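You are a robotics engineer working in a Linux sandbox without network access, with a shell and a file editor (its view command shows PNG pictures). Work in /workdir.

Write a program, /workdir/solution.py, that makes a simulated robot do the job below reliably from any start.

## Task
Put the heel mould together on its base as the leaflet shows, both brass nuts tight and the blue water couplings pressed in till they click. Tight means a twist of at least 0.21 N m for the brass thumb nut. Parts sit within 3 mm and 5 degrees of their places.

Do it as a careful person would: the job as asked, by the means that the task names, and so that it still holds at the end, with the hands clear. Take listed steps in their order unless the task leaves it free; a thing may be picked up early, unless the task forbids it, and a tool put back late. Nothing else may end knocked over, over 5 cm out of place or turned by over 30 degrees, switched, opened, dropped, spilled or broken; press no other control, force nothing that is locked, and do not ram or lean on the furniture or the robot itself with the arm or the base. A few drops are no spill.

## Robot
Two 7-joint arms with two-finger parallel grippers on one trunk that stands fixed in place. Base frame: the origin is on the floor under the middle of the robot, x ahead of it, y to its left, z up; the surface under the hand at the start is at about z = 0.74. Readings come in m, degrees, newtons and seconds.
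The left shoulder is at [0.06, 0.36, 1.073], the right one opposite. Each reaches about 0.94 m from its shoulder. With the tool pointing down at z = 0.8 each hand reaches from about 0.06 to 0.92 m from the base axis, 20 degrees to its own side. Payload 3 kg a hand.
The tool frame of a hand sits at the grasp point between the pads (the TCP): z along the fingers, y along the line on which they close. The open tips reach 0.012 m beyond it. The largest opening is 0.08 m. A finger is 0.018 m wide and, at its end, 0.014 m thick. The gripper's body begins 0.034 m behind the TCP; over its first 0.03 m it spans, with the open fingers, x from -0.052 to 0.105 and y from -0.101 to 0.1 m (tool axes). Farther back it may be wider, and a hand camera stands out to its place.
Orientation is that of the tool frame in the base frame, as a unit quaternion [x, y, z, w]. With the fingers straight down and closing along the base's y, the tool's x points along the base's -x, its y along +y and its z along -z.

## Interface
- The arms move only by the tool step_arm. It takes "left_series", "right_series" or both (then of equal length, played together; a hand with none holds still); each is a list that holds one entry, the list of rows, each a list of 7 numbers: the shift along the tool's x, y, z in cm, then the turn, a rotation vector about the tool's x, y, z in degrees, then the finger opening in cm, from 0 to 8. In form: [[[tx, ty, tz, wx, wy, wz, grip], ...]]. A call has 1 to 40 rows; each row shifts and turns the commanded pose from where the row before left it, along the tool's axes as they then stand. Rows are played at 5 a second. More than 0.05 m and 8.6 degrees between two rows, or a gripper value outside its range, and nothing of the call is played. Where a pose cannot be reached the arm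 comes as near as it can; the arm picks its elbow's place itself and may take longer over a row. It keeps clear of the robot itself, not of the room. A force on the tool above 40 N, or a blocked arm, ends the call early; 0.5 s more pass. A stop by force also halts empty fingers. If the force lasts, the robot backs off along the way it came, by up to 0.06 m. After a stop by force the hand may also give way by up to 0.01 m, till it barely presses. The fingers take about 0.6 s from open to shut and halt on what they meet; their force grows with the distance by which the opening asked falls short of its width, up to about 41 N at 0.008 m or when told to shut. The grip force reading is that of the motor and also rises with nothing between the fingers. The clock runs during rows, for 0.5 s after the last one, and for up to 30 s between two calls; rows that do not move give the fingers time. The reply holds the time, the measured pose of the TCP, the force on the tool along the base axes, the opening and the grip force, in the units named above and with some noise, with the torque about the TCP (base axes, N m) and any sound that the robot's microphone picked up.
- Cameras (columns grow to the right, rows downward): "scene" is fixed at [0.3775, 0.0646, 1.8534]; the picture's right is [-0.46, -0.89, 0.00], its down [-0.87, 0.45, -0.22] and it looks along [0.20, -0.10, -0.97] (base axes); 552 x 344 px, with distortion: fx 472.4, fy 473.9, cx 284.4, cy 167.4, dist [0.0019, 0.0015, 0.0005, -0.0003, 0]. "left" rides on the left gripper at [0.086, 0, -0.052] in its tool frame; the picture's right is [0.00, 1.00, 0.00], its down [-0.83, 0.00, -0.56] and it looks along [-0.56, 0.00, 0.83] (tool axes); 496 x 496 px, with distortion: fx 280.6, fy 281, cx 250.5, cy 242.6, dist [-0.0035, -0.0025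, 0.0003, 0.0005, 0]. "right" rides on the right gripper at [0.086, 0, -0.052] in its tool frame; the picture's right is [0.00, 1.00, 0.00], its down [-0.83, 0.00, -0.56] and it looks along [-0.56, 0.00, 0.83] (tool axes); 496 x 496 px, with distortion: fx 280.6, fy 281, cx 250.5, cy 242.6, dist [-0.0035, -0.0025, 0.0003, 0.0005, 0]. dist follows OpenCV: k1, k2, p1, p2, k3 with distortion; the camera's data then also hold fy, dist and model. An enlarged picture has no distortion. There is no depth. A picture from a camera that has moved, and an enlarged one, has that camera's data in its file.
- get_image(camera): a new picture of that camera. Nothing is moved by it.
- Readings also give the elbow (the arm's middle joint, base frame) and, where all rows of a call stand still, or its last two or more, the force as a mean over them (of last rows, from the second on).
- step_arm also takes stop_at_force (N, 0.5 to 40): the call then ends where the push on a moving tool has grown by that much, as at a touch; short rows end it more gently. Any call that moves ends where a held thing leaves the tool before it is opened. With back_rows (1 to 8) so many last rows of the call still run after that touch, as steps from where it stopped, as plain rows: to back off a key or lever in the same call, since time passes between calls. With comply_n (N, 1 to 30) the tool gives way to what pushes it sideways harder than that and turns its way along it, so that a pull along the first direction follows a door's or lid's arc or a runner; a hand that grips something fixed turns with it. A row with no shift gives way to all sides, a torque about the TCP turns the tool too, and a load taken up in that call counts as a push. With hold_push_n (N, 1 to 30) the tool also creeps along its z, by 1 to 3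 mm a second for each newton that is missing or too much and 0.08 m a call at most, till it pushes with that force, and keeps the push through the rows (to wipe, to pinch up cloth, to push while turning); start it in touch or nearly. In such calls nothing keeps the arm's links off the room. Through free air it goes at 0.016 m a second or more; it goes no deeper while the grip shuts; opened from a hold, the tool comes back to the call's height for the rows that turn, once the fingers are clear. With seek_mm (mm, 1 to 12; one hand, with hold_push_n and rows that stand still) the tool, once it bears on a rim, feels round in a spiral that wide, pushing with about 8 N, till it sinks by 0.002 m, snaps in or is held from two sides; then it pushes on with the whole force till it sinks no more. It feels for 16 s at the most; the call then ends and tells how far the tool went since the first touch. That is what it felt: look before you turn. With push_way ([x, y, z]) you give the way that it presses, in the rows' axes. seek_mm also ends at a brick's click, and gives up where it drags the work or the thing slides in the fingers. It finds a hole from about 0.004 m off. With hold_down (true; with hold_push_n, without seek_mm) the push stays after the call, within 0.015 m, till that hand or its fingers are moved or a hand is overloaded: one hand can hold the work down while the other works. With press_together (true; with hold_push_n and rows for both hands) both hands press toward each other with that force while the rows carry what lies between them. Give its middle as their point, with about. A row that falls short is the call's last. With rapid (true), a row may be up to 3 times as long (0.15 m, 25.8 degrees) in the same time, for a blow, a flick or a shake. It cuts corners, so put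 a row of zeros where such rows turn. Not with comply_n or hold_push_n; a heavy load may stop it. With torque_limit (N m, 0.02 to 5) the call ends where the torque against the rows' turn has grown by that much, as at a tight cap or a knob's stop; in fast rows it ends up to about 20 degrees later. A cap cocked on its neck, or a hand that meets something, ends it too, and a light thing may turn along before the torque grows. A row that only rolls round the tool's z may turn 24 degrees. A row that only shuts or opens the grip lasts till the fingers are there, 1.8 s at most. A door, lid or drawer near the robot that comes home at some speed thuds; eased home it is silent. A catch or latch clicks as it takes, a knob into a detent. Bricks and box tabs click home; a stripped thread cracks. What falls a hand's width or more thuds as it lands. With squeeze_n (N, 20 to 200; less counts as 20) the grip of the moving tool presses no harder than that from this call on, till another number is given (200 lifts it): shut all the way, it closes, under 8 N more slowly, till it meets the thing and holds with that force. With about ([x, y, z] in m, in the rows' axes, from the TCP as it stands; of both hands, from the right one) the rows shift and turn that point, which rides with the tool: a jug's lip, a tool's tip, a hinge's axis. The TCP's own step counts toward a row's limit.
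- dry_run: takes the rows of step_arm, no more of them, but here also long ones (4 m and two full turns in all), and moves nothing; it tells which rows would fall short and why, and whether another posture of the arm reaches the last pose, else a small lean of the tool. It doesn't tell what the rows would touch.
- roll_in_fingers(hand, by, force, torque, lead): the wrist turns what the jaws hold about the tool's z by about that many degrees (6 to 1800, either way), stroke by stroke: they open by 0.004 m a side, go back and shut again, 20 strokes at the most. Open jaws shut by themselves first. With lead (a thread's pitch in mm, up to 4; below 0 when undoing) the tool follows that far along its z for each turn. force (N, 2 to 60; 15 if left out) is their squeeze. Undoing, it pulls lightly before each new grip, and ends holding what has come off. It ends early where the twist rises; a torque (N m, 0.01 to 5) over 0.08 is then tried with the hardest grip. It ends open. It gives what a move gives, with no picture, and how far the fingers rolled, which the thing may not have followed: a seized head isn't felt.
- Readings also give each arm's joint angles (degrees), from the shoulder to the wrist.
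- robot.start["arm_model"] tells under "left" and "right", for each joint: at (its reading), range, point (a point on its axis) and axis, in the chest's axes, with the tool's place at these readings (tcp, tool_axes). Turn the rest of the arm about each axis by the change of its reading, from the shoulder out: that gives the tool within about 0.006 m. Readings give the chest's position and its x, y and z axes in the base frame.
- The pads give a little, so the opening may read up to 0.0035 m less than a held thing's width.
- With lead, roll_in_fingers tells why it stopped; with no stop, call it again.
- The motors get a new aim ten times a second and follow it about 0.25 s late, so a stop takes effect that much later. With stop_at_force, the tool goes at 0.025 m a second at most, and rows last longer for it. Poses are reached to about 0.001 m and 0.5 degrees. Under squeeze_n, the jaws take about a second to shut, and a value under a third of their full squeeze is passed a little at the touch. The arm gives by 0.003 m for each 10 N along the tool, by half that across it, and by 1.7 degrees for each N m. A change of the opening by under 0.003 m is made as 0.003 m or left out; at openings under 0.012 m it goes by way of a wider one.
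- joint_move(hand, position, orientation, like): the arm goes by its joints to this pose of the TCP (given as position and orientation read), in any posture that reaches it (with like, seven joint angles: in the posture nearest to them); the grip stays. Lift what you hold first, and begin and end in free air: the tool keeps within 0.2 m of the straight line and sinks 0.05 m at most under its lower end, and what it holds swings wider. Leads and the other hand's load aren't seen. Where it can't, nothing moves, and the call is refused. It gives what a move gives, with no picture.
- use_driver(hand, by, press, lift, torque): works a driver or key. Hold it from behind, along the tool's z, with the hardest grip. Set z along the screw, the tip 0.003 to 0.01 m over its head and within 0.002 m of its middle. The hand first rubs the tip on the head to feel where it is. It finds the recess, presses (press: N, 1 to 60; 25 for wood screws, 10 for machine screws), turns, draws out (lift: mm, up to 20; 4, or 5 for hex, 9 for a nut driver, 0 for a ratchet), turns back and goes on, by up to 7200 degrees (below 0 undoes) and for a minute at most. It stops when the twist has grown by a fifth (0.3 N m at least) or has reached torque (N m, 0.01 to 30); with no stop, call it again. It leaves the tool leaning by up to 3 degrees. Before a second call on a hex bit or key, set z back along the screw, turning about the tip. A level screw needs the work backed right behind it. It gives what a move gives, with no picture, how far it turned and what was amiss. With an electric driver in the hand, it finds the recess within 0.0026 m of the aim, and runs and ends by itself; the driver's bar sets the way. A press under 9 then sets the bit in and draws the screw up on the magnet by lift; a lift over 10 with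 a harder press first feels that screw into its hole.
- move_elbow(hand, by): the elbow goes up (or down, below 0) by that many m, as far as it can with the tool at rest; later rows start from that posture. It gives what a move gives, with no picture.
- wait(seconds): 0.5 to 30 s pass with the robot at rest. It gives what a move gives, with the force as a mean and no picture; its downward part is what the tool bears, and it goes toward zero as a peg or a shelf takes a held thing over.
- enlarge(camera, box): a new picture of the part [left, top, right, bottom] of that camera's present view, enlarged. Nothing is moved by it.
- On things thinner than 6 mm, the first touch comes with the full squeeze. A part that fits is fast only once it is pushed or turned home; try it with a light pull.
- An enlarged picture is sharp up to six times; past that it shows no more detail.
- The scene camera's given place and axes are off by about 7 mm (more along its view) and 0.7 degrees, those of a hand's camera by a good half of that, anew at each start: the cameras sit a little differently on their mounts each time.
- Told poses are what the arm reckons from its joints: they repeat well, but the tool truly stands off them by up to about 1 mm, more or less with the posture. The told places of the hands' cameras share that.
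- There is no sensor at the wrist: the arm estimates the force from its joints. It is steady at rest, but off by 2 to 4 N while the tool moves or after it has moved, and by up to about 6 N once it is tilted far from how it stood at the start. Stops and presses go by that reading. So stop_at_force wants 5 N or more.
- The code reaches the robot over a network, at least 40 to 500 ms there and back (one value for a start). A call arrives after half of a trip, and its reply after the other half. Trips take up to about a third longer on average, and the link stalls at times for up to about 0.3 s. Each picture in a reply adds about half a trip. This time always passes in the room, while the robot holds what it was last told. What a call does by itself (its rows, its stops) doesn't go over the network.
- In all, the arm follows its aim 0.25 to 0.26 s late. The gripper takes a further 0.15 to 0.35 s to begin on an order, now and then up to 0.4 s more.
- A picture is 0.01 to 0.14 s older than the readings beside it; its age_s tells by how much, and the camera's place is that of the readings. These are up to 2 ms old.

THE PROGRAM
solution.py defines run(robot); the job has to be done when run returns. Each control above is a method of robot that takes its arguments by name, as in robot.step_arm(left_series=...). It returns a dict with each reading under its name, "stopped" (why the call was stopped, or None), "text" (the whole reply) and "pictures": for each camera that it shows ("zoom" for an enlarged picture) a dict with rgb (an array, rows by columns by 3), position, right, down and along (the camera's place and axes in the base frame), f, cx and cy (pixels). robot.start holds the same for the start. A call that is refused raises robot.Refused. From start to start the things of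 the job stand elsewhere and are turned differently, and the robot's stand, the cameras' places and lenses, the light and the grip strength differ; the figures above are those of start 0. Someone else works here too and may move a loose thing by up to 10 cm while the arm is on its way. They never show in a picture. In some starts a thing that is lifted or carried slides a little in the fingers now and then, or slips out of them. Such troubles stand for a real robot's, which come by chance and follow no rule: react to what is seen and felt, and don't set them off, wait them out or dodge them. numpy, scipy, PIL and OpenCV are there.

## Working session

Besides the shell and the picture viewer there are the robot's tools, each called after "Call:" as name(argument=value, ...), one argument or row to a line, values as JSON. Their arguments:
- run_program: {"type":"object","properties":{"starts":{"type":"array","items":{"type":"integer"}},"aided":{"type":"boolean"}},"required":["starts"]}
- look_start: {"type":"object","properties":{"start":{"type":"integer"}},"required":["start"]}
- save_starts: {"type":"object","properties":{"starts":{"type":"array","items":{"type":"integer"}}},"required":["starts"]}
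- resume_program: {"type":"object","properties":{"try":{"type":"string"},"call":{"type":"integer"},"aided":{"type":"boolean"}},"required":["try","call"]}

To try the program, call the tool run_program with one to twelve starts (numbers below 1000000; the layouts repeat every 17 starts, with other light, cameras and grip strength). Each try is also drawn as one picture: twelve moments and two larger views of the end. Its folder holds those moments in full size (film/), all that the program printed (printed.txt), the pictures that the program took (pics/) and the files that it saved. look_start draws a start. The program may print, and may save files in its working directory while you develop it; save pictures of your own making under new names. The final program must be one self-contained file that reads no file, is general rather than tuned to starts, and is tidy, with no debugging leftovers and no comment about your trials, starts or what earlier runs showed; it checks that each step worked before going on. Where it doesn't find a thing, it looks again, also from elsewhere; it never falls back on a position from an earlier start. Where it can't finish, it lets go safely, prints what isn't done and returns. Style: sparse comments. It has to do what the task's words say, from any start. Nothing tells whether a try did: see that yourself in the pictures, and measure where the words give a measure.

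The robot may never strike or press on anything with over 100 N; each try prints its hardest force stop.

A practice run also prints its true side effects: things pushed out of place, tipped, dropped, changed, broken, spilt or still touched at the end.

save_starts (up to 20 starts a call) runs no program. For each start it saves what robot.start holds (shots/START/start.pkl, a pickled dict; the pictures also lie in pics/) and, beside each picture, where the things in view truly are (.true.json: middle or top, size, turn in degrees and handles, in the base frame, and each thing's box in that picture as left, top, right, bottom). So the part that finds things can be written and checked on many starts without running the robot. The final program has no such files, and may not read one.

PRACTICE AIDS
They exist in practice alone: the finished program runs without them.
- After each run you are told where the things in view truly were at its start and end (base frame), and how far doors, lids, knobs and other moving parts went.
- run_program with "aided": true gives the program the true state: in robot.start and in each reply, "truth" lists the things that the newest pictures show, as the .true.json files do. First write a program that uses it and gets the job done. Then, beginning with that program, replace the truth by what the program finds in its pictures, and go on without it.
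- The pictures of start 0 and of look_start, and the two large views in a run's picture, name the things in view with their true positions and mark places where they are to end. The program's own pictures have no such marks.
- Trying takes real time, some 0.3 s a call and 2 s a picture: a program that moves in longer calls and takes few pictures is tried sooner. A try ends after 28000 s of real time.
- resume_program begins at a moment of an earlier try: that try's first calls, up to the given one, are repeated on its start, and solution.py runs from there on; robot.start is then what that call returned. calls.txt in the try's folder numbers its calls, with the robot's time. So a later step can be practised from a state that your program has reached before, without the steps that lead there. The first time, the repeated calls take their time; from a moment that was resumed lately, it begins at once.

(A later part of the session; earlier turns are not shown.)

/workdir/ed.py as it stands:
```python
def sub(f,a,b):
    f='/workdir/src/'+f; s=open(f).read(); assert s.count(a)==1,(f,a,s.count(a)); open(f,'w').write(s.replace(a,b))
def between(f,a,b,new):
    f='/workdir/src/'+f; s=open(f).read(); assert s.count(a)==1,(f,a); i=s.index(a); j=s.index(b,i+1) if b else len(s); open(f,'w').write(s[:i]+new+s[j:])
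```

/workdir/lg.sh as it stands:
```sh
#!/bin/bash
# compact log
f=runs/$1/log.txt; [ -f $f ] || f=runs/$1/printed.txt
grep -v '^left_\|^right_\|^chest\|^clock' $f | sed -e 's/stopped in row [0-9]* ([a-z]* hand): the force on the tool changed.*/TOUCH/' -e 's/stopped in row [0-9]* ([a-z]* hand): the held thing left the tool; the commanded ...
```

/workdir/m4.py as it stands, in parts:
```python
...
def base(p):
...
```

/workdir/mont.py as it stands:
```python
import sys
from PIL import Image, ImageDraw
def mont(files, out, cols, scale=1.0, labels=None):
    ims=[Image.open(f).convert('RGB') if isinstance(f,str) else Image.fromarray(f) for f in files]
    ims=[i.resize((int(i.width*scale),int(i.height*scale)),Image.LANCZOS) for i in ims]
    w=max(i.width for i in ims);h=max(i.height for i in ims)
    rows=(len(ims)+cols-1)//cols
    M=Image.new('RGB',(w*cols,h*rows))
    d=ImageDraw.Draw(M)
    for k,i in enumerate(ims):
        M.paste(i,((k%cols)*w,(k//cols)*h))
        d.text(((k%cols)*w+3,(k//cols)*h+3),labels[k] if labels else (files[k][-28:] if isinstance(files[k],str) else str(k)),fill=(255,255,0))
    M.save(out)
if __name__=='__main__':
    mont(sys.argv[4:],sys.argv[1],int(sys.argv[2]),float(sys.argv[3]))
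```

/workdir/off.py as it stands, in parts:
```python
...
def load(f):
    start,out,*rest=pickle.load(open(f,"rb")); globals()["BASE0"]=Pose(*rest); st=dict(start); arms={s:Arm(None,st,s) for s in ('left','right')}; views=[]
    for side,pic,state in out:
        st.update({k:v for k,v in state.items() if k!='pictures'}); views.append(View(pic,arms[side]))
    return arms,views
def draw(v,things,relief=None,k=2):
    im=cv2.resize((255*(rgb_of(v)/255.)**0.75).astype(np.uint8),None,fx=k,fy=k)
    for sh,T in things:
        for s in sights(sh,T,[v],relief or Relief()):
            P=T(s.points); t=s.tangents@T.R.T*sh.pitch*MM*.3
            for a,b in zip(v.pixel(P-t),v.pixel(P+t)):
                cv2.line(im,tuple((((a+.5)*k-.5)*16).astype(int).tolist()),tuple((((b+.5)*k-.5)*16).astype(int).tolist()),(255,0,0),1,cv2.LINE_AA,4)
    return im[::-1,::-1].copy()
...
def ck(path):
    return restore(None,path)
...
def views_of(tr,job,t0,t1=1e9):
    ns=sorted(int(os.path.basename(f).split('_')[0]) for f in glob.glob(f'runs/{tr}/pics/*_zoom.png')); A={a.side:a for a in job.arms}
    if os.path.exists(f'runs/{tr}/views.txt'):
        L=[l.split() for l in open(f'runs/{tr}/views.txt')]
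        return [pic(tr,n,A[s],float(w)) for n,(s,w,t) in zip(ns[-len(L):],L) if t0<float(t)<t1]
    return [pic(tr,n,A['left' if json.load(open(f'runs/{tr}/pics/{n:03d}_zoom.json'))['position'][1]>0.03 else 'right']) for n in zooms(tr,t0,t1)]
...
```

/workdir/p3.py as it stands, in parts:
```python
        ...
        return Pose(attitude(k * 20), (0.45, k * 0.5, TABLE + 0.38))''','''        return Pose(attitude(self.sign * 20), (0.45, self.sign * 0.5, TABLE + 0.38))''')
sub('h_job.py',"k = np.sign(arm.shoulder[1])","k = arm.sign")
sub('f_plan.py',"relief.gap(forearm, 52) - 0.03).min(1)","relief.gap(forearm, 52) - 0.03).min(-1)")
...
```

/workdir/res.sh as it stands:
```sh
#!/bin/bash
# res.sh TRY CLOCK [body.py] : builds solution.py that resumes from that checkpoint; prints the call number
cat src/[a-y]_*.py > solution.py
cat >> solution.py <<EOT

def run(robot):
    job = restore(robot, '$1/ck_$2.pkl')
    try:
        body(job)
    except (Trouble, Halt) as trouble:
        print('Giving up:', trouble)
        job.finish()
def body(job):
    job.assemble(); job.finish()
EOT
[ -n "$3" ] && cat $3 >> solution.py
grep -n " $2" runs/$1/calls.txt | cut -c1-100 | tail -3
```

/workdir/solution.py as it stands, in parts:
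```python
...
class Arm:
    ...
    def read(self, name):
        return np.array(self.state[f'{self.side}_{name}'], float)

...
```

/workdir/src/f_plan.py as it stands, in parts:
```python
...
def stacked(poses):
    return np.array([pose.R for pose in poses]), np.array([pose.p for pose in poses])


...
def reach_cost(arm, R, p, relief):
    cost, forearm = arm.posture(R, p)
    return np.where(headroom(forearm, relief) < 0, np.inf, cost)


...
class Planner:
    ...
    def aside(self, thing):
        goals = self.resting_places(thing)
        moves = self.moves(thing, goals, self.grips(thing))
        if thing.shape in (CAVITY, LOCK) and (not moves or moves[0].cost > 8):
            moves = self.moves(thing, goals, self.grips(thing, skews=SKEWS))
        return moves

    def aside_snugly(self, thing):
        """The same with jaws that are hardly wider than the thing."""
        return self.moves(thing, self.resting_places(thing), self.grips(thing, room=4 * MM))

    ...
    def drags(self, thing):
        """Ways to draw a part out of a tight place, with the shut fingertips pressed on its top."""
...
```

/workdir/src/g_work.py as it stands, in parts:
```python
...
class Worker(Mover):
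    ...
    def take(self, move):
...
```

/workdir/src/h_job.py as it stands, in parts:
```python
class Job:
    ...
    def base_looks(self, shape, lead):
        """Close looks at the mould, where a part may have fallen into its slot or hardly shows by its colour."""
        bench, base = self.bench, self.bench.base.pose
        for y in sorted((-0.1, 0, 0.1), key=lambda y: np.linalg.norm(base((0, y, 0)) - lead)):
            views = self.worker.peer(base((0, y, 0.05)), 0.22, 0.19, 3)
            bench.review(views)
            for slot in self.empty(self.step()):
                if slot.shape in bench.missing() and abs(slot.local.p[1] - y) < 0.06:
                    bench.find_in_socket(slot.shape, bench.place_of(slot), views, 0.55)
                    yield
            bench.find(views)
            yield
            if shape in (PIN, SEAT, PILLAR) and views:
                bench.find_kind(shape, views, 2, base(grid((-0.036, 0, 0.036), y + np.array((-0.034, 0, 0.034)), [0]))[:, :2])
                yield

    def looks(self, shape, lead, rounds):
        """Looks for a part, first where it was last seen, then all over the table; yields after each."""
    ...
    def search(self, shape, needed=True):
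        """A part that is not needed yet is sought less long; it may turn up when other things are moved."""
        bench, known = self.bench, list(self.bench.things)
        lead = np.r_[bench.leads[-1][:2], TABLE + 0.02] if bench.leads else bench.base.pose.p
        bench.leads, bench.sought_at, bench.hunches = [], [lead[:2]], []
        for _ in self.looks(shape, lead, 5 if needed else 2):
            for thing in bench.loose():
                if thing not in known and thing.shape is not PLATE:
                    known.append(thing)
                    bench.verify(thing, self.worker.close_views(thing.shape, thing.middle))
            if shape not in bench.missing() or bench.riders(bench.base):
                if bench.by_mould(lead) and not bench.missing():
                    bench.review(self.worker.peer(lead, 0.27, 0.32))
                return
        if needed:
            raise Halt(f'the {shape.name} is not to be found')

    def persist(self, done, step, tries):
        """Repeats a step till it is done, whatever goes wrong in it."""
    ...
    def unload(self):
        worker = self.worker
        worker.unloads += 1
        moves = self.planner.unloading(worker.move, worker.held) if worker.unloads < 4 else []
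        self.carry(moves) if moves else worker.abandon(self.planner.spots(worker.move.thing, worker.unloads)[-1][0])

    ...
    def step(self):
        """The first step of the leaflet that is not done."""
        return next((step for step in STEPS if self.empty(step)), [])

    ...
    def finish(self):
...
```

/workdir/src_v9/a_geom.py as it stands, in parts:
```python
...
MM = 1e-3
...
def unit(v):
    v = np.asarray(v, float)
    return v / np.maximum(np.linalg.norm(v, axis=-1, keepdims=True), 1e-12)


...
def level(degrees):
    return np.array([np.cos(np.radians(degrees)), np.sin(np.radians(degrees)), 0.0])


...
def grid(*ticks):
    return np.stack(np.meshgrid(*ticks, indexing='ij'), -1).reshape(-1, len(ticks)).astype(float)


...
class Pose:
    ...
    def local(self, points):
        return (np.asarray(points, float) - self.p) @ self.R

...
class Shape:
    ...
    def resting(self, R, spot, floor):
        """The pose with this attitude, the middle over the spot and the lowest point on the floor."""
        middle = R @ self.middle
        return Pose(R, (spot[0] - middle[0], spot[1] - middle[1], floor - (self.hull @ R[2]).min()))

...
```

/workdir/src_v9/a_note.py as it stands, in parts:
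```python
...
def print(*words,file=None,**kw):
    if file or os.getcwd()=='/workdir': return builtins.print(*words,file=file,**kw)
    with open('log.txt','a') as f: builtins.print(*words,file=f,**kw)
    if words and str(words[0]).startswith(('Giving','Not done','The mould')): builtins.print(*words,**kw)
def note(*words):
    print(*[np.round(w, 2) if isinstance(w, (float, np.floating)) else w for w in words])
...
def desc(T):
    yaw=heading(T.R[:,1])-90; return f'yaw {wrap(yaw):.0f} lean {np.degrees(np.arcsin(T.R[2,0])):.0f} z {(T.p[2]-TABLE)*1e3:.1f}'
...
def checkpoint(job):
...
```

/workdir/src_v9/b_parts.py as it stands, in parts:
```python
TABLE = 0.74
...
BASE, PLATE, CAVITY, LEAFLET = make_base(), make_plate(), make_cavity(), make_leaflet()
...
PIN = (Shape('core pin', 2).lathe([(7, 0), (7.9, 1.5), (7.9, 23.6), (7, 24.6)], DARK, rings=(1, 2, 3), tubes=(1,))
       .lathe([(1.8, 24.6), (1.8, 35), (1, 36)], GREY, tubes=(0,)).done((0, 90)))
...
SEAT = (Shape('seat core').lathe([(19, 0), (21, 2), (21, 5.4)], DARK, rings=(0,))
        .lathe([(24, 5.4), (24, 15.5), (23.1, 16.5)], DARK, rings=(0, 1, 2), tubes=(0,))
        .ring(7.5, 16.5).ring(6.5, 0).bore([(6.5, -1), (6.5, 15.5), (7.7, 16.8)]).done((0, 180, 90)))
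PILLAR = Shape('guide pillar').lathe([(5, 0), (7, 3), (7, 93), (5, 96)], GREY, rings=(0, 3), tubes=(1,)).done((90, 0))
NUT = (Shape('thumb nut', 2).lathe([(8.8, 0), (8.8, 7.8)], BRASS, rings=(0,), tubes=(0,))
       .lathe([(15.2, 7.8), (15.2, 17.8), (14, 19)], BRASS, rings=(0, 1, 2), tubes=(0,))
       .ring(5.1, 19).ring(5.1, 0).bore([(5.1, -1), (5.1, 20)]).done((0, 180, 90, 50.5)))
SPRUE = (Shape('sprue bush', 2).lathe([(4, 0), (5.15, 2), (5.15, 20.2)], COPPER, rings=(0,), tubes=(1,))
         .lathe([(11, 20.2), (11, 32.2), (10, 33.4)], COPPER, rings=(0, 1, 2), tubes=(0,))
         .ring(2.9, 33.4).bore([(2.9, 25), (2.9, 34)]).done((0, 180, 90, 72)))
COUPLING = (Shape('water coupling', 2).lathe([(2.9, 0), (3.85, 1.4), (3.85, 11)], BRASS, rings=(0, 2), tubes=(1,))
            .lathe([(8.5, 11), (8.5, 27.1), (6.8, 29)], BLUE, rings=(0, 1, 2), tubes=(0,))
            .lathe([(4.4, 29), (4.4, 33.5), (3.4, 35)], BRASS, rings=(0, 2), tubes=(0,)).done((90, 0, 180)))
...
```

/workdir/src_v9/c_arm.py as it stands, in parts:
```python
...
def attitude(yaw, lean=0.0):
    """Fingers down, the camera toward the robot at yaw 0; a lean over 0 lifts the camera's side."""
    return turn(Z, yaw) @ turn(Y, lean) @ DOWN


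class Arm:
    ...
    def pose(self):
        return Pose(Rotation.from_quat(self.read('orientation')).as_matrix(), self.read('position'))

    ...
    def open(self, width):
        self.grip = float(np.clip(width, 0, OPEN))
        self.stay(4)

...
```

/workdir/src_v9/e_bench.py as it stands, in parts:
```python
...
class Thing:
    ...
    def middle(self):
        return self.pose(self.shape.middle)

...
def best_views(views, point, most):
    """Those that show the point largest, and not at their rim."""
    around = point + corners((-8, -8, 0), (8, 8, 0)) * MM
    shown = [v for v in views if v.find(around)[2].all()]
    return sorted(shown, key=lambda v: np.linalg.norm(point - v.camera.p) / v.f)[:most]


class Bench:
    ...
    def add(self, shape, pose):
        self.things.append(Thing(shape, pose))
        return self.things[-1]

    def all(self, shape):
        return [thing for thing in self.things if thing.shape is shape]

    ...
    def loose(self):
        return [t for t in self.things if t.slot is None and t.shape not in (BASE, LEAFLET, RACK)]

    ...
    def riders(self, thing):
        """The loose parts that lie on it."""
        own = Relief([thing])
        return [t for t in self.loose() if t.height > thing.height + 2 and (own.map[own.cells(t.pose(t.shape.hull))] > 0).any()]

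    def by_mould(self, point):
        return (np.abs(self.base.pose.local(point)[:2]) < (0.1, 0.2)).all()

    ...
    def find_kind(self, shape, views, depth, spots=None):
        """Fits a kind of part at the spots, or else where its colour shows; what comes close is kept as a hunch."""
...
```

```bash
cd /workdir && cat > /tmp/e.py <<'EOF'
from ed import *
between('f_plan.py',"        crest = crest[np.linalg.norm(crest","            for share in (0, 0.5, 1):",'''        marks = crest.mean(0) + np.vstack([np.zeros(3), *(0.6 * thing.shape.radius * level(degrees) for degrees in range(0, 360, 60))])
        crests, starts, costs = np.unique(crest[np.linalg.norm(crest - marks[:, None], axis=2).argmin(1)], axis=0), [], []
        for point, yaw, lean in itertools.product(crests, range(0, 360, 15), (0, 20, -20, 35, -35, 46, -46)):
            R = attitude(yaw, lean)
            for tip in grid([-8.8 * np.sign(R[2, 0])] if lean else (-6, 0, 6), range(-9, 10, 3 + 6 * bool(lean)), [12]) * MM:
                starts.append(Pose(R, point - R @ tip))
                costs.append(abs(lean) / 10 + np.linalg.norm(point - marks[0]) / 0.005 - R @ tip @ unit(way) / 0.01)
        (R, p), found = stacked(starts), []
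        for arm in self.arms if gain.max() > 1.5 else ():
            cost = costs + reach_cost(arm, R, p, around)
''')
EOF
PYTHONPATH=. python3 /tmp/e.py; cat > t33.py <<'EOF'
from off import *
def test(job,t):
    B=job.bench; base=B.base.pose
    print(t.shape.name,(base.local(t.middle)/MM).round(1),(base.R.T@t.pose.R[:,2]).round(2),round(t.height,1))
    t0=time.time(); M=job.planner.aside_snugly(t); print(' snug',len(M),M and (round(M[0].cost,1),desc(M[0].grasp)),round(time.time()-t0,1))
    t0=time.time(); D=job.planner.drags(t); print(' drags',len(D),round(time.time()-t0,1))
    if D:
        d=D[0]; way=d.end.p-d.start.p; print(' ',d.cost,d.arm.side,desc(d.start),(base.R.T@way/MM).round(1),((d.start.p-t.middle)/MM).round(1))
job=ck('043_start89/ck_382.0.pkl'); test(job,job.bench.add(PIN,Pose(*pickle.load(open('v/pin89.pkl','rb')))))
for tr,c,t0,spot in (('035_start92','385.7',365,(.625,-.104)),('035_start101','395.4',372,(.665,.012))):
    job=ck(f'{tr}/ck_{c}.pkl'); B=job.bench
    V=views_of(tr,job,t0,float(c)+.1); B.find_kind(PIN,V[-3:],1,[np.array(spot)])
    for t in B.riders(B.base): test(job,t)
job=ck('043_start91/ck_3014.3.pkl'); B=job.bench
test(job,B.add(NUT,NUT.resting(np.eye(3),np.array((.654,.1055)),TABLE+.02)))
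EOF
python3 t33.py
```

```text
core pin [-0.3 33.4 26.1] [-0.23  0.95 -0.22] 17.1
 snug 227 (np.float64(4.7), 'yaw -76 lean 8 z 36.4') 1.6
 drags 5009 1.7
  -0.9672145276857819 left yaw -150 lean 0 z 49.3 [ 0.  8. -3.] [  2.5 -23.8  23.2]
found core pin [ 0.6249 -0.104   0.7685] 90 0.88 0.99 8.1 0.0 1
core pin [-9.4 41.3 28.5] [ 0.44 -0.9  -0.02] 20.5
 snug 7 (np.float64(12.7), 'yaw -19 lean 46 z 40.9') 0.5
 drags 5029 1.9
  -0.9452763724934219 right yaw 105 lean 0 z 48.5 [12. -4. -3.] [-12.6   8.2  20. ]
found core pin [0.6655 0.012  0.7688] 91 0.85 0.99 6.59 0.0 1
core pin [-18.7 -43.   28.8] [ 0.03 -1.   -0.02] 20.7
 snug 0 [] 0.4
 drags 5395 2.1
  -0.9450423467646917 left yaw -45 lean 0 z 48.9 [18.  4. -3.] [-10.8   3.1  20. ]
thumb nut [-31.4 101.1  29.5] [0. 0. 1.] 20.0
 snug 0 [] 0.3
 drags 16 0.3
  8.488436374323012 right yaw -180 lean 35 z 53.9 [-32.  14.  -3.] [-10.7  -9.   24.4]
```

```bash
cd /workdir && W=150 ./lg.sh 043_start91 | sed -n '/INJECT/,$p' | grep -v "  no \| no \|elbow\|lower\|socket" | head -40; awk '$3>376 && $3<520' runs/043_start91/views.txt | tr '\n' ';' | cut -c1-900
```

```text
INJECT Retry cavity block [0.693 -0.047 0.91 ] 0.0 376.7
Retrying: the cavity block slipped out
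CK ck_376.7.pkl real 497
 unwind right True 33.41 [38. -40. -48. 135. -29. 76. 25.]
 review locking block [0.46]
found cavity block [0.6161 -0.2121 0.7857] 91 0.42 0.85 2.61 0.3 1
 verify cavity block [0.619 -0.216 0.786] 0.2 0.1 -9.68 4.93 1.48
hunch cavity block [0.811 -0.031 0.766] 2.26
hunch cavity block [0.72 -0.058 0.784] 0.28
hunch cavity block [0.688 -0.032 0.774] 0.59
hunch cavity block [0.81 -0.068 0.766] 1.22
hunch cavity block [0.808 -0.104 0.766] 0.17
CK ck_943.2.pkl real 1692
== cavity block [0.612 -0.278 0.766] to cavity block at -18 mm right 1.62 yaw -99 lean 15 z 45.4 > yaw 90 lean 15 z 65.4 clock 943.2
 s017 confirm 0.89 0.99 14.31 0.54 0.38
 shut 54.1 54.0 32.2
 s018 in hand 0.94 1 [0.1 -1.4 -0.5] [-0.1 0.2 0.1]
 s019 host 0.6 [1.3 0.8 -0.1]
 s020 in hand 0.91 1 [-0.3 0.1 -0.3] [-0.3 -0.3 0. ]
 s021 host 0.61 [1.2 0.7 -0.1]
 s022 in hand 0.92 1 [-0.3 -0.2 -0.2] [0.2 -0.6 -0. ]
 s023 host 0.64 [1.2 0.8 -0. ]
Retrying: the cavity block at -18 mm does not go in
CK ck_1011.1.pkl real 1777
== cavity block [0.611 -0.278 0.766] to [0.554 0.026 0.74 ] right 1.26 yaw -99 lean 15 z 44.5 > yaw -9 lean 16 z 44.4 clock 1011.1
 s024 in hand 0.75 3 [-1.7 1.5 -0.7] [0.2 -1.6 0. ]
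 s025 confirm 0.73 0.99 11.25 1.24 0.12
CK ck_1039.0.pkl real 1813
== cavity block [0.555 0.025 0.766] to cavity block at -18 mm left 0.28 yaw 171 lean 0 z 48.6 > yaw -90 lean -0 z 68.6 clock 1039.0
 s026 confirm 0.94 0.99 14.9 2.41 0.09
 shut 53.8 54.0 31.3
 s027 in hand 0.92 1 [0. -0.1 -2. ] [-0. -0.1 -0.1]
 s028 host 0.66 [-0.9 -0.9 0.3]
 s029 in hand 0.91 1 [1.1 0.1 0.3] [-0.1 0.8 0. ]
 s030 host 0.72 [-1.1 -0.5 0.2]
 s031 in hand 0.83 3 [4.3 -0.1 0.7] [0. 12. -0.]
 s032 host 0.77 [-1. -0.6 0.4]
 s033 seated [0.88 0.73 0.79] [-0.5 -0.7 1. ] True
CK ck_1153.3.pkl real 1965
== cavity block [0.525 -0.078 0.767] to cavity block at -47 mm right 0.52 yaw 99 lean 0 z 48.6 > yaw 90 lean 0 z 68.6 clock 1153.3
right 0.08 381.6;right 0.08 388.1;right 0.08 422.4;right 0.08 429.6;left 0.0797 443.8;right 0.08 485.0;right 0.08 491.6;right 0.08 498.9;
```

```bash
cd /workdir && cat > t34.py <<'EOF'
from off import *
tr='043_start91'
job=ck(tr+'/ck_376.7.pkl'); B=job.bench; base=B.base.pose; lead=B.leads[-1]; print(lead,base.local(lead)/MM)
V=views_of(tr,job,376,943); print(len(V))
V3=V[2:5]
t0=time.time(); B.find_kind(CAVITY,V3,2,[lead[:2]]); print(time.time()-t0)
near=best_views(V,np.r_[lead[:2],TABLE+.04],6)
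mont([draw(v,[(t.shape,t.pose) for t in B.riders(B.base)],None,1) for v in V3+near[:3]],'v/a.png',3,.8)
EOF
python3 t34.py;  W=150 ./lg.sh 043_start91 | grep -n "found cav\|verify cav\|does not go\|^== cav" | cut -c1-130 | tail -32
```

```text
[ 0.69326472 -0.04620761  0.88960167] [  7.81370097 -50.64814655 149.6016697 ]
56
found cavity block [ 0.7017 -0.0524  0.7966] 71 0.64 1.0 8.27 0.6 2
123.08077430725098
21:found cavity block [0.5254 -0.078 0.7665] 0 0.86 1.0 13.49 0.0 0
22:found cavity block [0.6115 -0.2783 0.7662] 0 0.76 1.0 12.5 0.0 0
23:found cavity block [0.7249 -0.1787 0.7666] 0 0.75 0.99 9.96 0.0 0
24:found cavity block [0.606 0.1785 0.7666] 0 0.67 0.99 8.13 0.0 0
89:== cavity block [0.606 0.178 0.767] to cavity block at +18 mm left 0.33 yaw -57 lean 0 z 48.6 > yaw -90 lean -0 z 68.6 clock 29
101:== cavity block [0.725 -0.179 0.767] to cavity block at -18 mm right 0.5 yaw 105 lean 0 z 47.1 > yaw 90 lean -0 z 67.1 clock 3
114:found cavity block [0.6161 -0.2121 0.7857] 91 0.42 0.85 2.61 0.3 1
119: verify cavity block [0.619 -0.216 0.786] 0.2 0.1 -9.68 4.93 1.48
156:== cavity block [0.612 -0.278 0.766] to cavity block at -18 mm right 1.62 yaw -99 lean 15 z 45.4 > yaw 90 lean 15 z 65.4 clock
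169:Retrying: the cavity block at -18 mm does not go in
171:== cavity block [0.611 -0.278 0.766] to [0.554 0.026 0.74 ] right 1.26 yaw -99 lean 15 z 44.5 > yaw -9 lean 16 z 44.4 clock 10
176:== cavity block [0.555 0.025 0.766] to cavity block at -18 mm left 0.28 yaw 171 lean 0 z 48.6 > yaw -90 lean -0 z 68.6 clock 1
200:== cavity block [0.525 -0.078 0.767] to cavity block at -47 mm right 0.52 yaw 99 lean 0 z 48.6 > yaw 90 lean 0 z 68.6 clock 11
213:Retrying: the cavity block at -47 mm does not go in
215:== cavity block [0.526 -0.078 0.766] to [0.554 0.022 0.74 ] right 1.36 yaw 98 lean -0 z 46.9 > yaw 83 lean -0 z 47.3 clock 121
220:== cavity block [0.553 0.022 0.766] to cavity block at -47 mm left 0.49 yaw -97 lean 0 z 48.6 > yaw -90 lean 0 z 68.6 clock 12
233:Retrying: the cavity block at -47 mm does not go in
235:== cavity block [0.552 0.02 0.766] to [0.554 0.022 0.74 ] left 1.13 yaw -97 lean 0 z 48.4 > yaw -52 lean 0 z 48.3 clock 1286.6
240:== cavity block [0.554 0.022 0.766] to cavity block at -47 mm left 0.99 yaw -52 lean 0 z 27.6 > yaw -90 lean -0 z 47.6 clock 1
253:Retrying: the cavity block at -47 mm does not go in
255:== cavity block [0.554 0.022 0.766] to [0.554 0.022 0.74 ] left 2.65 yaw -51 lean 0 z 26.8 > yaw -6 lean 0 z 26.6 clock 1354.3
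260:== cavity block [0.553 0.022 0.766] to cavity block at +47 mm left 0.2 yaw 174 lean 0 z 48.6 > yaw -90 lean 0 z 68.6 clock 137
275:found cavity block [0.8129 0.2151 0.7946] 91 0.47 0.97 3.2 0.13 1
277: verify cavity block [0.83 0.211 0.816] 0.37 0.51 -2.86 27.14 115.18
309:found cavity block [0.6829 -0.0552 0.7933] 14 0.62 0.95 7.64 0.55 2
310: verify cavity block [0.684 -0.055 0.794] 0.64 0.99 9.56 1.07 2.57
312:== cavity block [0.684 -0.055 0.794] to cavity block at -47 mm right 4.6 yaw 72 lean 0 z 83.0 > yaw -90 lean 15 z 75.6 clock 1
```

View /workdir/v/a.png

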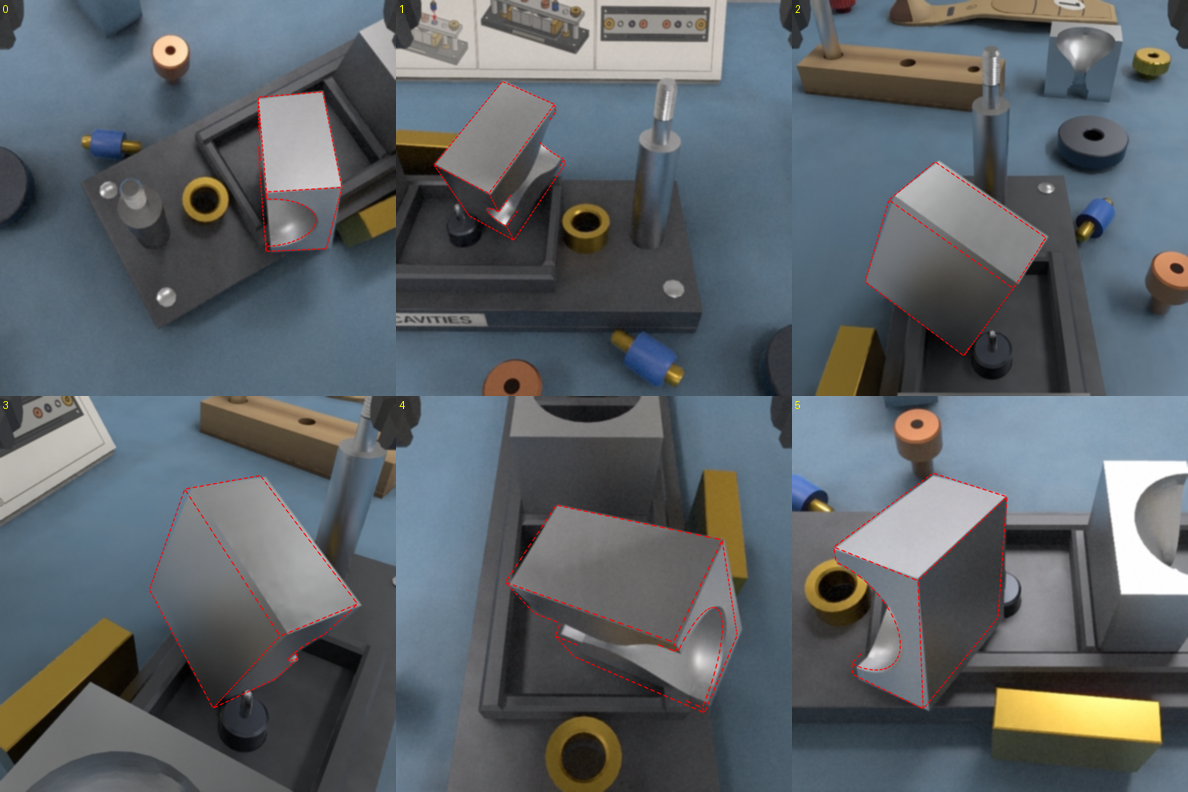

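```bash
cd /workdir && cat > /tmp/e.py <<'EOF'
from ed import *
sub('h_job.py',"""            if shape in (PIN, SEAT, PILLAR) and views:
""","""            if views and abs(base.local(lead)[1] - y) < 0.051:
                bench.find_kind(shape, views, 2, [lead[:2]])
                yield
            if views and shape in (PIN, SEAT, PILLAR):
""")
sub('h_job.py',"self.looks(shape, lead, 5 if needed else 2):","self.looks(shape, lead, 5 if needed else 4 if bench.by_mould(lead) else 2):")
EOF
PYTHONPATH=. python3 /tmp/e.py; cat all.sh; (time ./all.sh sim.py) 2>&1 | tail -25
```

```text
#!/bin/bash
# all.sh script [args]: run on all 17 stored surveys -> v/o_TRY.txt
s=$1; shift; export OMP_NUM_THREADS=1 OPENBLAS_NUM_THREADS=1
tr ' ' '\n' < S17 | xargs -P2 -I{} sh -c "python3 $s {} $* > v/o_{}.txt 2>&1"
for t in $(cat S17); do cat v/o_$t.txt; done
--- L 13
cover plate [0.739 0.106] 0 > ([0.3, 0.01], 0) l 8.1 yaw -84 lean -8 z 19.8 op59 > yaw 111 lean -8 z 19.8 1s
sprue bush [ 0.522 -0.065] 179 > ([0.46, 0.01], 90) l 9.6 yaw -135 lean 43 z 16.6 op29 > yaw -135 lean -33 z 16.7 7s
sprue bush [0.45 0.  ] 90 > t -32 mm l 5.1 yaw -135 lean 35 z 16.2 op29 > yaw -135 lean -55 z 112.6 0s
water coupling [0.444 0.217] 89 > ([0.45, 0.02], 89) l 5.4 yaw -62 lean 15 z 17.8 op43 > yaw -2 lean 15 z 17.8 3s
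water coupling [ 0.834 -0.268] 89 > ([0.43, 0.0], 90) r 5.5 yaw 57 lean 0 z 18.4 op24 > yaw -3 lean 0 z 18.4 1s
OK 24 28s plate [0.739 0.106] 0 > ([0.3, 0.01], 0) l 8.1 yaw -84
--- L 14
locking block [0.838 0.359] 0 > t -69 mm l 6.9 yaw 167 lean -8 z 44.1 op61 > yaw -90 lean -8 z 64.1 0s
water coupling [0.58 0.33] 90 > t -64 mm l 6.7 yaw -108 lean 30 z 16.4 op24 > yaw -120 lean -60 z 116.5 0s
OK 23 16s plate [0.73  0.105] 0 > ([0.35, -0.3], 0) l 4.4 yaw -9
--- L 15
locking block [ 0.895 -0.328] 0 > t -69 mm r 5.6 yaw 56 lean -20 z 38.0 op61 > yaw 90 lean -20 z 58.0 0s
water coupling [0.495 0.289] 89 > ([0.38, 0.05], 89) l 5.8 yaw 24 lean 15 z 17.8 op43 > yaw -6 lean 15 z 17.8 3s
water coupling [ 0.472 -0.036] 180 > ([0.45, 0.02], 90) r 7.9 yaw 135 lean -20 z 20.6 op24 > yaw 90 lean 50 z 16.2 20s
OK 26 43s plate [ 0.73  -0.045] 0 > ([0.35, 0.18], 0) r 4.6 yaw 
--- L 16
water coupling [0.745 0.104] 89 > ([0.4, -0.2], 89) l 6.5 yaw -174 lean 0 z 17.4 op40 > yaw -9 lean -0 z 17.4 1s
locking block [ 0.651 -0.288] 0 > ([0.55, -0.07], 0) r 4.8 yaw 62 lean 35 z 39.1 op61 > yaw 2 lean 35 z 39.1 1s
water coupling [ 0.629 -0.146] 89 > ([0.48, -0.03], 89) r 4.8 yaw 29 lean 0 z 18.4 op24 > yaw -1 lean 0 z 18.4 2s
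OK 24 16s plate [0.78  0.065] 0 > ([0.34, 0.09], 0) l 4.9 yaw 90

real	3m8.981s
user	5m50.883s
sys	0m9.106s
```

```bash
cd /workdir && cat v/o_0*.txt | grep -c "^OK"; cat e12.py; cat > e13.py <<'EOF'
def body(job):
    first = job.step(); W = job.worker; B = job.bench
    job.persist(lambda: job.step() is not first, job.fill, 14)
    note('STEP DONE')
    for shape, lean in ((COUPLING, 30), (CAVITY, 15), (SPRUE, 0)):
        things = [t for t in B.loose() if t.shape is shape]
        moves = sorted((m for t in things for m in job.planner.aside(t)[:1]), key=lambda m: m.cost)
        try:
            W.take(moves[0]); W.unloads = 3
            note('ABANDON', shape.name, desc(moves[0].grasp))
            job.unload()
            note('abandoned', W.held, B.leads[-1].round(3), desc(moves[0].arm.pose))
            job.search(shape)
            note('FOUND', [t.middle.round(3) for t in B.all(shape)])
        except Trouble as t:
            note('Retrying', t)
        checkpoint(job)
    job.finish()
EOF
./res.sh 043_start89 382.0 e13.py
```

```text
17
def body(job):
    first = job.step()
    job.persist(lambda: job.step() is not first, job.fill, 30); note('STEP DONE')
226:226 382.0 s step_arm
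```

Call:
resume_program(
  try="043_start89",
  call=226,
)

```text
start 89: the program ran to its end; ended at 843 s after 246 calls; force stops 1, the hardest at 40 N; side effects: none; picture: runs/044_start89/film.png
truly, at the start (base frame, m): mould cover plate middle [0.826, 0.102, 0.748], turned -93.0 degrees; core pin middle [0.699, -0.142, 0.758], turned -66.0 degrees; cavity block middle [0.618, 0.277, 0.766], turned 40.0 degrees; cavity block middle [0.548, 0.067, 0.766], turned -98.0 degrees; brass locking block middle [0.606, 0.116, 0.761], turned -2.0 degrees; seat core middle [0.524, 0.25, 0.748], turned -88.0 degrees; guide pillar middle [0.815, 0.335, 0.792], turned -90.0 degrees; copper sprue bush middle [0.71, 0.375, 0.756], turned 59.0 degrees; core pin middle [0.479, 0.18, 0.758], turned -57.0 degrees; cavity block middle [0.632, -0.173, 0.766], turned 6.0 degrees; cavity block middle [0.564, -0.197, 0.766], turned 10.0 degrees; brass locking block middle [0.577, -0.28, 0.761], turned -117.0 degrees; seat core middle [0.474, -0.102, 0.748], turned 55.0 degrees; guide pillar middle [0.831, -0.218, 0.792], turned -61.0 degrees; copper sprue bush middle [0.738, -0.006, 0.756], turned -17.0 degrees; brass thumb nut middle [0.752, 0.237, 0.749], turned -7.0 degrees
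truly, at the end (base frame, m): mould cover plate middle [0.396, 0.258, 0.748], turned 45.0 degrees; core pin middle [0.685, 0.023, 0.764], turned 159.0 degrees; cavity block middle [0.618, 0.277, 0.766], turned 40.0 degrees; cavity block middle [0.537, 0.064, 0.766], turned -32.0 degrees; brass locking block middle [0.606, 0.116, 0.761], turned -2.0 degrees; seat core middle [0.524, 0.25, 0.748], turned -88.0 degrees; guide pillar middle [0.815, 0.335, 0.792], turned -90.0 degrees; copper sprue bush middle [0.71, 0.375, 0.756], turned 59.0 degrees; core pin middle [0.685, 0.087, 0.764], turned 149.0 degrees; cavity block middle [0.632, -0.173, 0.766], turned 6.0 degrees; cavity block middle [0.564, -0.197, 0.766], turned 10.0 degrees; brass locking block middle [0.577, -0.28, 0.761], turned -117.0 degrees; seat core middle [0.474, -0.102, 0.748], turned 55.0 degrees; guide pillar middle [0.831, -0.218, 0.792], turned -61.0 degrees; copper sprue bush middle [0.468, 0.092, 0.756], turned -13.0 degrees; brass thumb nut middle [0.396, 0.079, 0.749], turned -78.0 degrees
Not done: cavity block at +18 mm, cavity block at -18 mm, cavity block at +47 mm, cavity block at -47 mm, locking block at +69 mm, locking block at -69 mm, seat core at +32 mm, seat core at -32 mm, guide pillar at +96 mm, guide pillar at -96 mm, cover plate, thumb nut at +128 mm, thumb nut at -128 mm, sprue bush at +32 mm, sprue bush at -32 mm, water coupling at +64 mm, water coupling at -64 mm
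```

```bash
cd /workdir; W=170 ./lg.sh 044_start89 | grep -v " no \|socket" | head -90
```

```text
found core pin [0.6895 0.0812 0.7656] 92 0.57 0.97 3.75 0.0 1
 elbow left 33.49
 elbow now 7.55 [-0.2 -0.1 0.1]
 verify core pin [0.687 0.079 0.767] 0.72 0.96 6.63 3.37 6.06
CK ck_418.7.pkl real 338
== pull core pin [0.687 0.079 0.767] left 0 yaw 45 lean 0 z 46.4 [-2. 14. -3.]
 s001 confirm 0.7 0.98 6.78 0.49 1.62
 lower [0.8 -1.1 2. ] [0. -2.5 6.2] None 
 STOP stopped in row 9 (left hand): the force on the tool passed its limit at 40 N (the readings are from after the stop); the commanded pose is now the measured one None
 pulled [1.7 -9.7 4.7] [-0.4 0.2 -0.4] stopped in row 9 (left hand): the force on the tool passed its limit at 40 N (the readings are from after the stop); the commanded 
CK ck_442.1.pkl real 359
found core pin [0.6261 0.1143 0.7845] 91 0.49 0.94 2.75 0.32 1
 verify core pin [0.636 0.118 0.772] 0.46 0.93 1.56 16.25 142.65
found core pin [0.6834 0.0956 0.7661] 85 0.64 0.99 5.09 0.0 1
 verify core pin [0.683 0.096 0.767] 0.76 0.98 7.66 1.19 5.07
CK ck_507.1.pkl real 421
== core pin [0.683 0.096 0.767] to [0.485 0.147 0.748] left 4.86 yaw -76 lean 20 z 36.0 > yaw -16 lean 10 z 17.8 clock 507.1
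 s002 confirm 0.83 0.98 8.59 1.04 0.25
 lower [-0.1 -0.3 0.1] [0.6 -0.7 0.9] None 
 shut 14.6 15.8 36.1
 s003 in hand 0.89 3 [0.2 0.3 -1. ] [-0. 6.3 0. ]
 lower [-0.1 0.2 -0.7] [-0.5 0.4 -1. ] TOUCH
 s004 confirm 0.91 0.92 9.1 3.43 0.11
CK ck_548.5.pkl real 464
== core pin [0.466 0.149 0.748] to [0.465 0.155 0.742] right 10.8 yaw -16 lean -20 z 16.1 > yaw 134 lean 56 z 23.1 clock 548.5
 s005 confirm 0.9 0.93 9.36 1.62 0.21
 lower [0.7 -0. -0.6] [-2.1 -2.7 1.7] None 
 shut 14.6 15.8 36.1
 s006 in hand 0.92 1 [-0.7 -0.2 -1. ] [-0. 0.2 -0. ]
 lower [0.4 -0.2 -0.3] [-3.3 -0.3 3.6] None 
 s007 confirm 0.89 0.86 7.01 3.56 0.0
CK ck_595.3.pkl real 508
== core pin [0.466 0.155 0.758] to core pin at +32 mm left 2.48 yaw -75 lean 0 z 29.4 > yaw -29 lean 0 z 35.4 clock 595.3
 s008 confirm 0.93 0.94 9.82 1.46 0.01
 lower [0.5 0.4 0. ] [1.7 -1. 0.4] None 
 shut 14.4 15.8 35.7
 s009 in hand 0.85 1 [-0.3 0.4 0.7] [0.1 -0.2 0. ]
 s010 host 0.8 [0.5 -0.8 -0.4]
 lower [-0.1 0. 0.2] [0.3 -1.8 -0.2] None 
 lower [0.4 0. -0.2] [-0.6 0.7 3.9] None 
 s011 seated [0.91 0.87 0.83] [-0.2 -0.4 0.1] True
CK ck_636.2.pkl real 545
STEP DONE
 s012 confirm 0.89 0.94 9.82 0.61 0.49
 lower [-0.3 0.1 -0.6] [-1.5 -2.6 1.7] None 
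 shut 15.6 17.0 36.1
ABANDON water coupling yaw -25 lean 0 z 18.4
 lower [0.1 0.2 0.2] [-1.9 -0.2 4.1] None 
abandoned None [0.566 -0.074 0.749] yaw 29 lean 0 z 72.5
found water coupling [0.5656 -0.0702 0.7488] 90 0.6 0.89 5.6 0.0 0
 elbow right 22.19
 elbow now 17.15 [-0.4 -0.1 -0.4]
 verify water coupling [0.566 -0.071 0.748] 0.88 0.96 9.69 0.79 0.35
FOUND [array([0.417, -0.246, 0.749]), array([0.566, -0.071, 0.748])]
CK ck_698.4.pkl real 598
 s013 confirm 0.91 0.99 14.86 0.16 0.12
 lower [0.7 -0. 0.2] [2.2 0.6 -0.1] None 
 shut 53.8 54.0 35.9
ABANDON cavity block yaw -98 lean 0 z 48.6
 elbow left 25.66
 elbow now 14.56 [0.3 0.3 -0.3]
 lower [0.8 -0.5 0.2] [-1. -0.5 3.4] None 
abandoned None [0.537 0.063 0.766] yaw -32 lean -0 z 101.9
found cavity block [0.5363 0.0638 0.7661] 0 0.78 0.99 12.6 0.0 0
 verify cavity block [0.537 0.064 0.767] 0.83 1.0 14.28 0.55 0.24
FOUND [array([0.618, 0.277, 0.766]), array([0.631, -0.171, 0.767]), array([0.563, -0.195, 0.766]), array([0.537, 0.064, 0.767])]
CK ck_767.2.pkl real 662
 s014 confirm 0.92 0.8 9.45 0.35 0.0
 lower [0.2 -0.1 -0.1] [-1.9 -1.9 -0.5] None 
 shut 21.1 21.93 36.2
ABANDON sprue bush yaw 45 lean 8 z 32.0
 lower [0.2 0.4 0.4] [-2.1 -0.9 4.1] None 
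abandoned None [0.466 0.09 0.757] yaw 48 lean -0 z 85.3
found sprue bush [0.4678 0.0918 0.7567] 0 0.76 0.78 7.23 0.0 0
 unwind right True 23.46 [-65. -33. 39. 136. 21. 72. -18.]
 verify sprue bush [0.468 0.092 0.757] 0.9 0.77 9.07 0.36 0.01
FOUND [array([0.71 , 0.375, 0.757]), array([0.468, 0.092, 0.757])]
CK ck_838.0.pkl real 726
Not done: cavity block at +18 mm, cavity block at -18 mm, cavity block at +47 mm, cavity block at -47 mm, locking block at +69 mm, locking block at -69 mm, seat core at +
```

```bash
cd /workdir && cat final.py; python3 final.py; wc -l solution.py; python3 -m py_compile solution.py && echo compiled; grep -n "note\|shot\|checkpoint\|dbg\|pickle\|open(\|time\.\|import" solution.py; awk 'length>140{print FILENAME": "FNR": "length}' solution.py
```

```text
"builds the tidy solution.py"
import glob,re,sys
text=''.join(open(f).read() for f in sorted(glob.glob('/workdir/src/[a-y]_*.py')) if 'a_note' not in f)
dbg=re.compile(r'^\s*(if [^#]*: )?(note|note_view|note_arm|shot|checkpoint)\(|^\s*self\.dbg')
text=''.join(l for l in text.splitlines(True) if not dbg.match(l))
open(sys.argv[1] if sys.argv[1:] else '/workdir/solution.py','w').write(text)
2231 solution.py
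compiled
2:import collections
3:import contextlib
4:import functools
5:import itertools
7:import cv2
8:import numpy as np
9:from scipy.optimize import least_squares
10:from scipy.spatial import ConvexHull
11:from scipy.spatial.transform import Rotation
509:    def open(self, width):
1735:        arm.open(0)
1739:            arm.open(move.opening)
1890:            arm.open(max(arm.width, np.ptp(self.move.held(thing.shape.skin)[:, 1])) + 5 * MM)
1896:        arm.open(OPEN)
1918:        """Sees whether a part sits in its slot, and how high; if not, it is noted where it is, or lost."""
1948:            arm.open(0.04)
1954:            arm.open(0)
1971:        arm.open(pull.opening)
solution.py: 904: 141
```

```bash
cd /workdir && cat > unused.py <<'EOF'
import ast,sys,collections,builtins
src=open(sys.argv[1]).read(); T=ast.parse(src)
use=collections.Counter()
for n in ast.walk(T):
    if isinstance(n,ast.Name) and isinstance(n.ctx,ast.Load): use[n.id]+=1
    if isinstance(n,ast.Attribute) and isinstance(n.ctx,ast.Load): use[n.attr]+=1
defined=set(dir(builtins))
for n in ast.walk(T):
    if isinstance(n,(ast.FunctionDef,ast.ClassDef)):
        defined.add(n.name)
        if not use[n.name] and not n.name.startswith('__'): print('unused def',n.name)
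    if isinstance(n,(ast.Import,ast.ImportFrom)):
        for a in n.names:
            defined.add(a.asname or a.name)
            if not use[a.asname or a.name]: print('unused import',a.name)
    if isinstance(n,ast.Attribute) and isinstance(n.ctx,ast.Store) and not use[n.attr]: print('unused attr',n.attr,n.lineno)
G={x.id for n in T.body if isinstance(n,ast.Assign) for t in n.targets for x in ast.walk(t) if isinstance(x,ast.Name)}
for g in G:
    if not use[g]: print('unused global',g)
for f in ast.walk(T):
    if isinstance(f,ast.FunctionDef):
        loads={x.id for x in ast.walk(f) if isinstance(x,ast.Name) and isinstance(x.ctx,ast.Load)}
        stores={x.id for x in ast.walk(f) if isinstance(x,ast.Name) and isinstance(x.ctx,ast.Store)}|{a.arg for x in ast.walk(f) if isinstance(x,ast.arguments) for a in x.args+x.kwonlyargs+[y for y in (x.vararg,x.kwarg) if y]}|{x.name for x in ast.walk(f) if isinstance(x,ast.ExceptHandler) and x.name}
        for s in stores-loads-{'_','self'}: print('unused local',f.name,s)
        if f in T.body or any(isinstance(c,ast.ClassDef) and f in c.body for c in T.body):
            for l in loads-stores-G-defined: print('undefined',f.name,l)
EOF
python3 unused.py solution.py; sed -n 1,60p solution.py
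```

```text
unused def run
unused local scan total
unused local tighten seat
"""Assembles the two-cavity heel mould. Parts are found by fitting edge models to the hand cameras' pictures."""
import collections
import contextlib
import functools
import itertools

import cv2
import numpy as np
from scipy.optimize import least_squares
from scipy.spatial import ConvexHull
from scipy.spatial.transform import Rotation

MM = 1e-3
X, Y, Z = np.eye(3)
MAT, GREY, DARK, BRASS, COPPER, BLUE, WOOD = range(7)


def unit(v):
    v = np.asarray(v, float)
    return v / np.maximum(np.linalg.norm(v, axis=-1, keepdims=True), 1e-12)


def turn(axis, degrees):
    return Rotation.from_rotvec(unit(axis) * np.radians(degrees)).as_matrix()


def rotvec(R):
    return Rotation.from_matrix(R).as_rotvec()


def angle(a, b):
    return float(np.degrees(np.arccos(np.clip(unit(a) @ unit(b), -1, 1))))


def heading(v):
    return float(np.degrees(np.arctan2(v[1], v[0])))


def level(degrees):
    return np.array([np.cos(np.radians(degrees)), np.sin(np.radians(degrees)), 0.0])


def wrap(degrees):
    return (degrees + 180) % 360 - 180


def grid(*ticks):
    return np.stack(np.meshgrid(*ticks, indexing='ij'), -1).reshape(-1, len(ticks)).astype(float)


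def corners(lo, hi):
    return grid(*zip(lo, hi))


def circle(r, z, at, n):
    t = np.arange(n) * 2 * np.pi / n
    return np.c_[at[0] + r * np.cos(t), at[1] + r * np.sin(t), 0 * t + z]


def ramp(x, zero, one):
```

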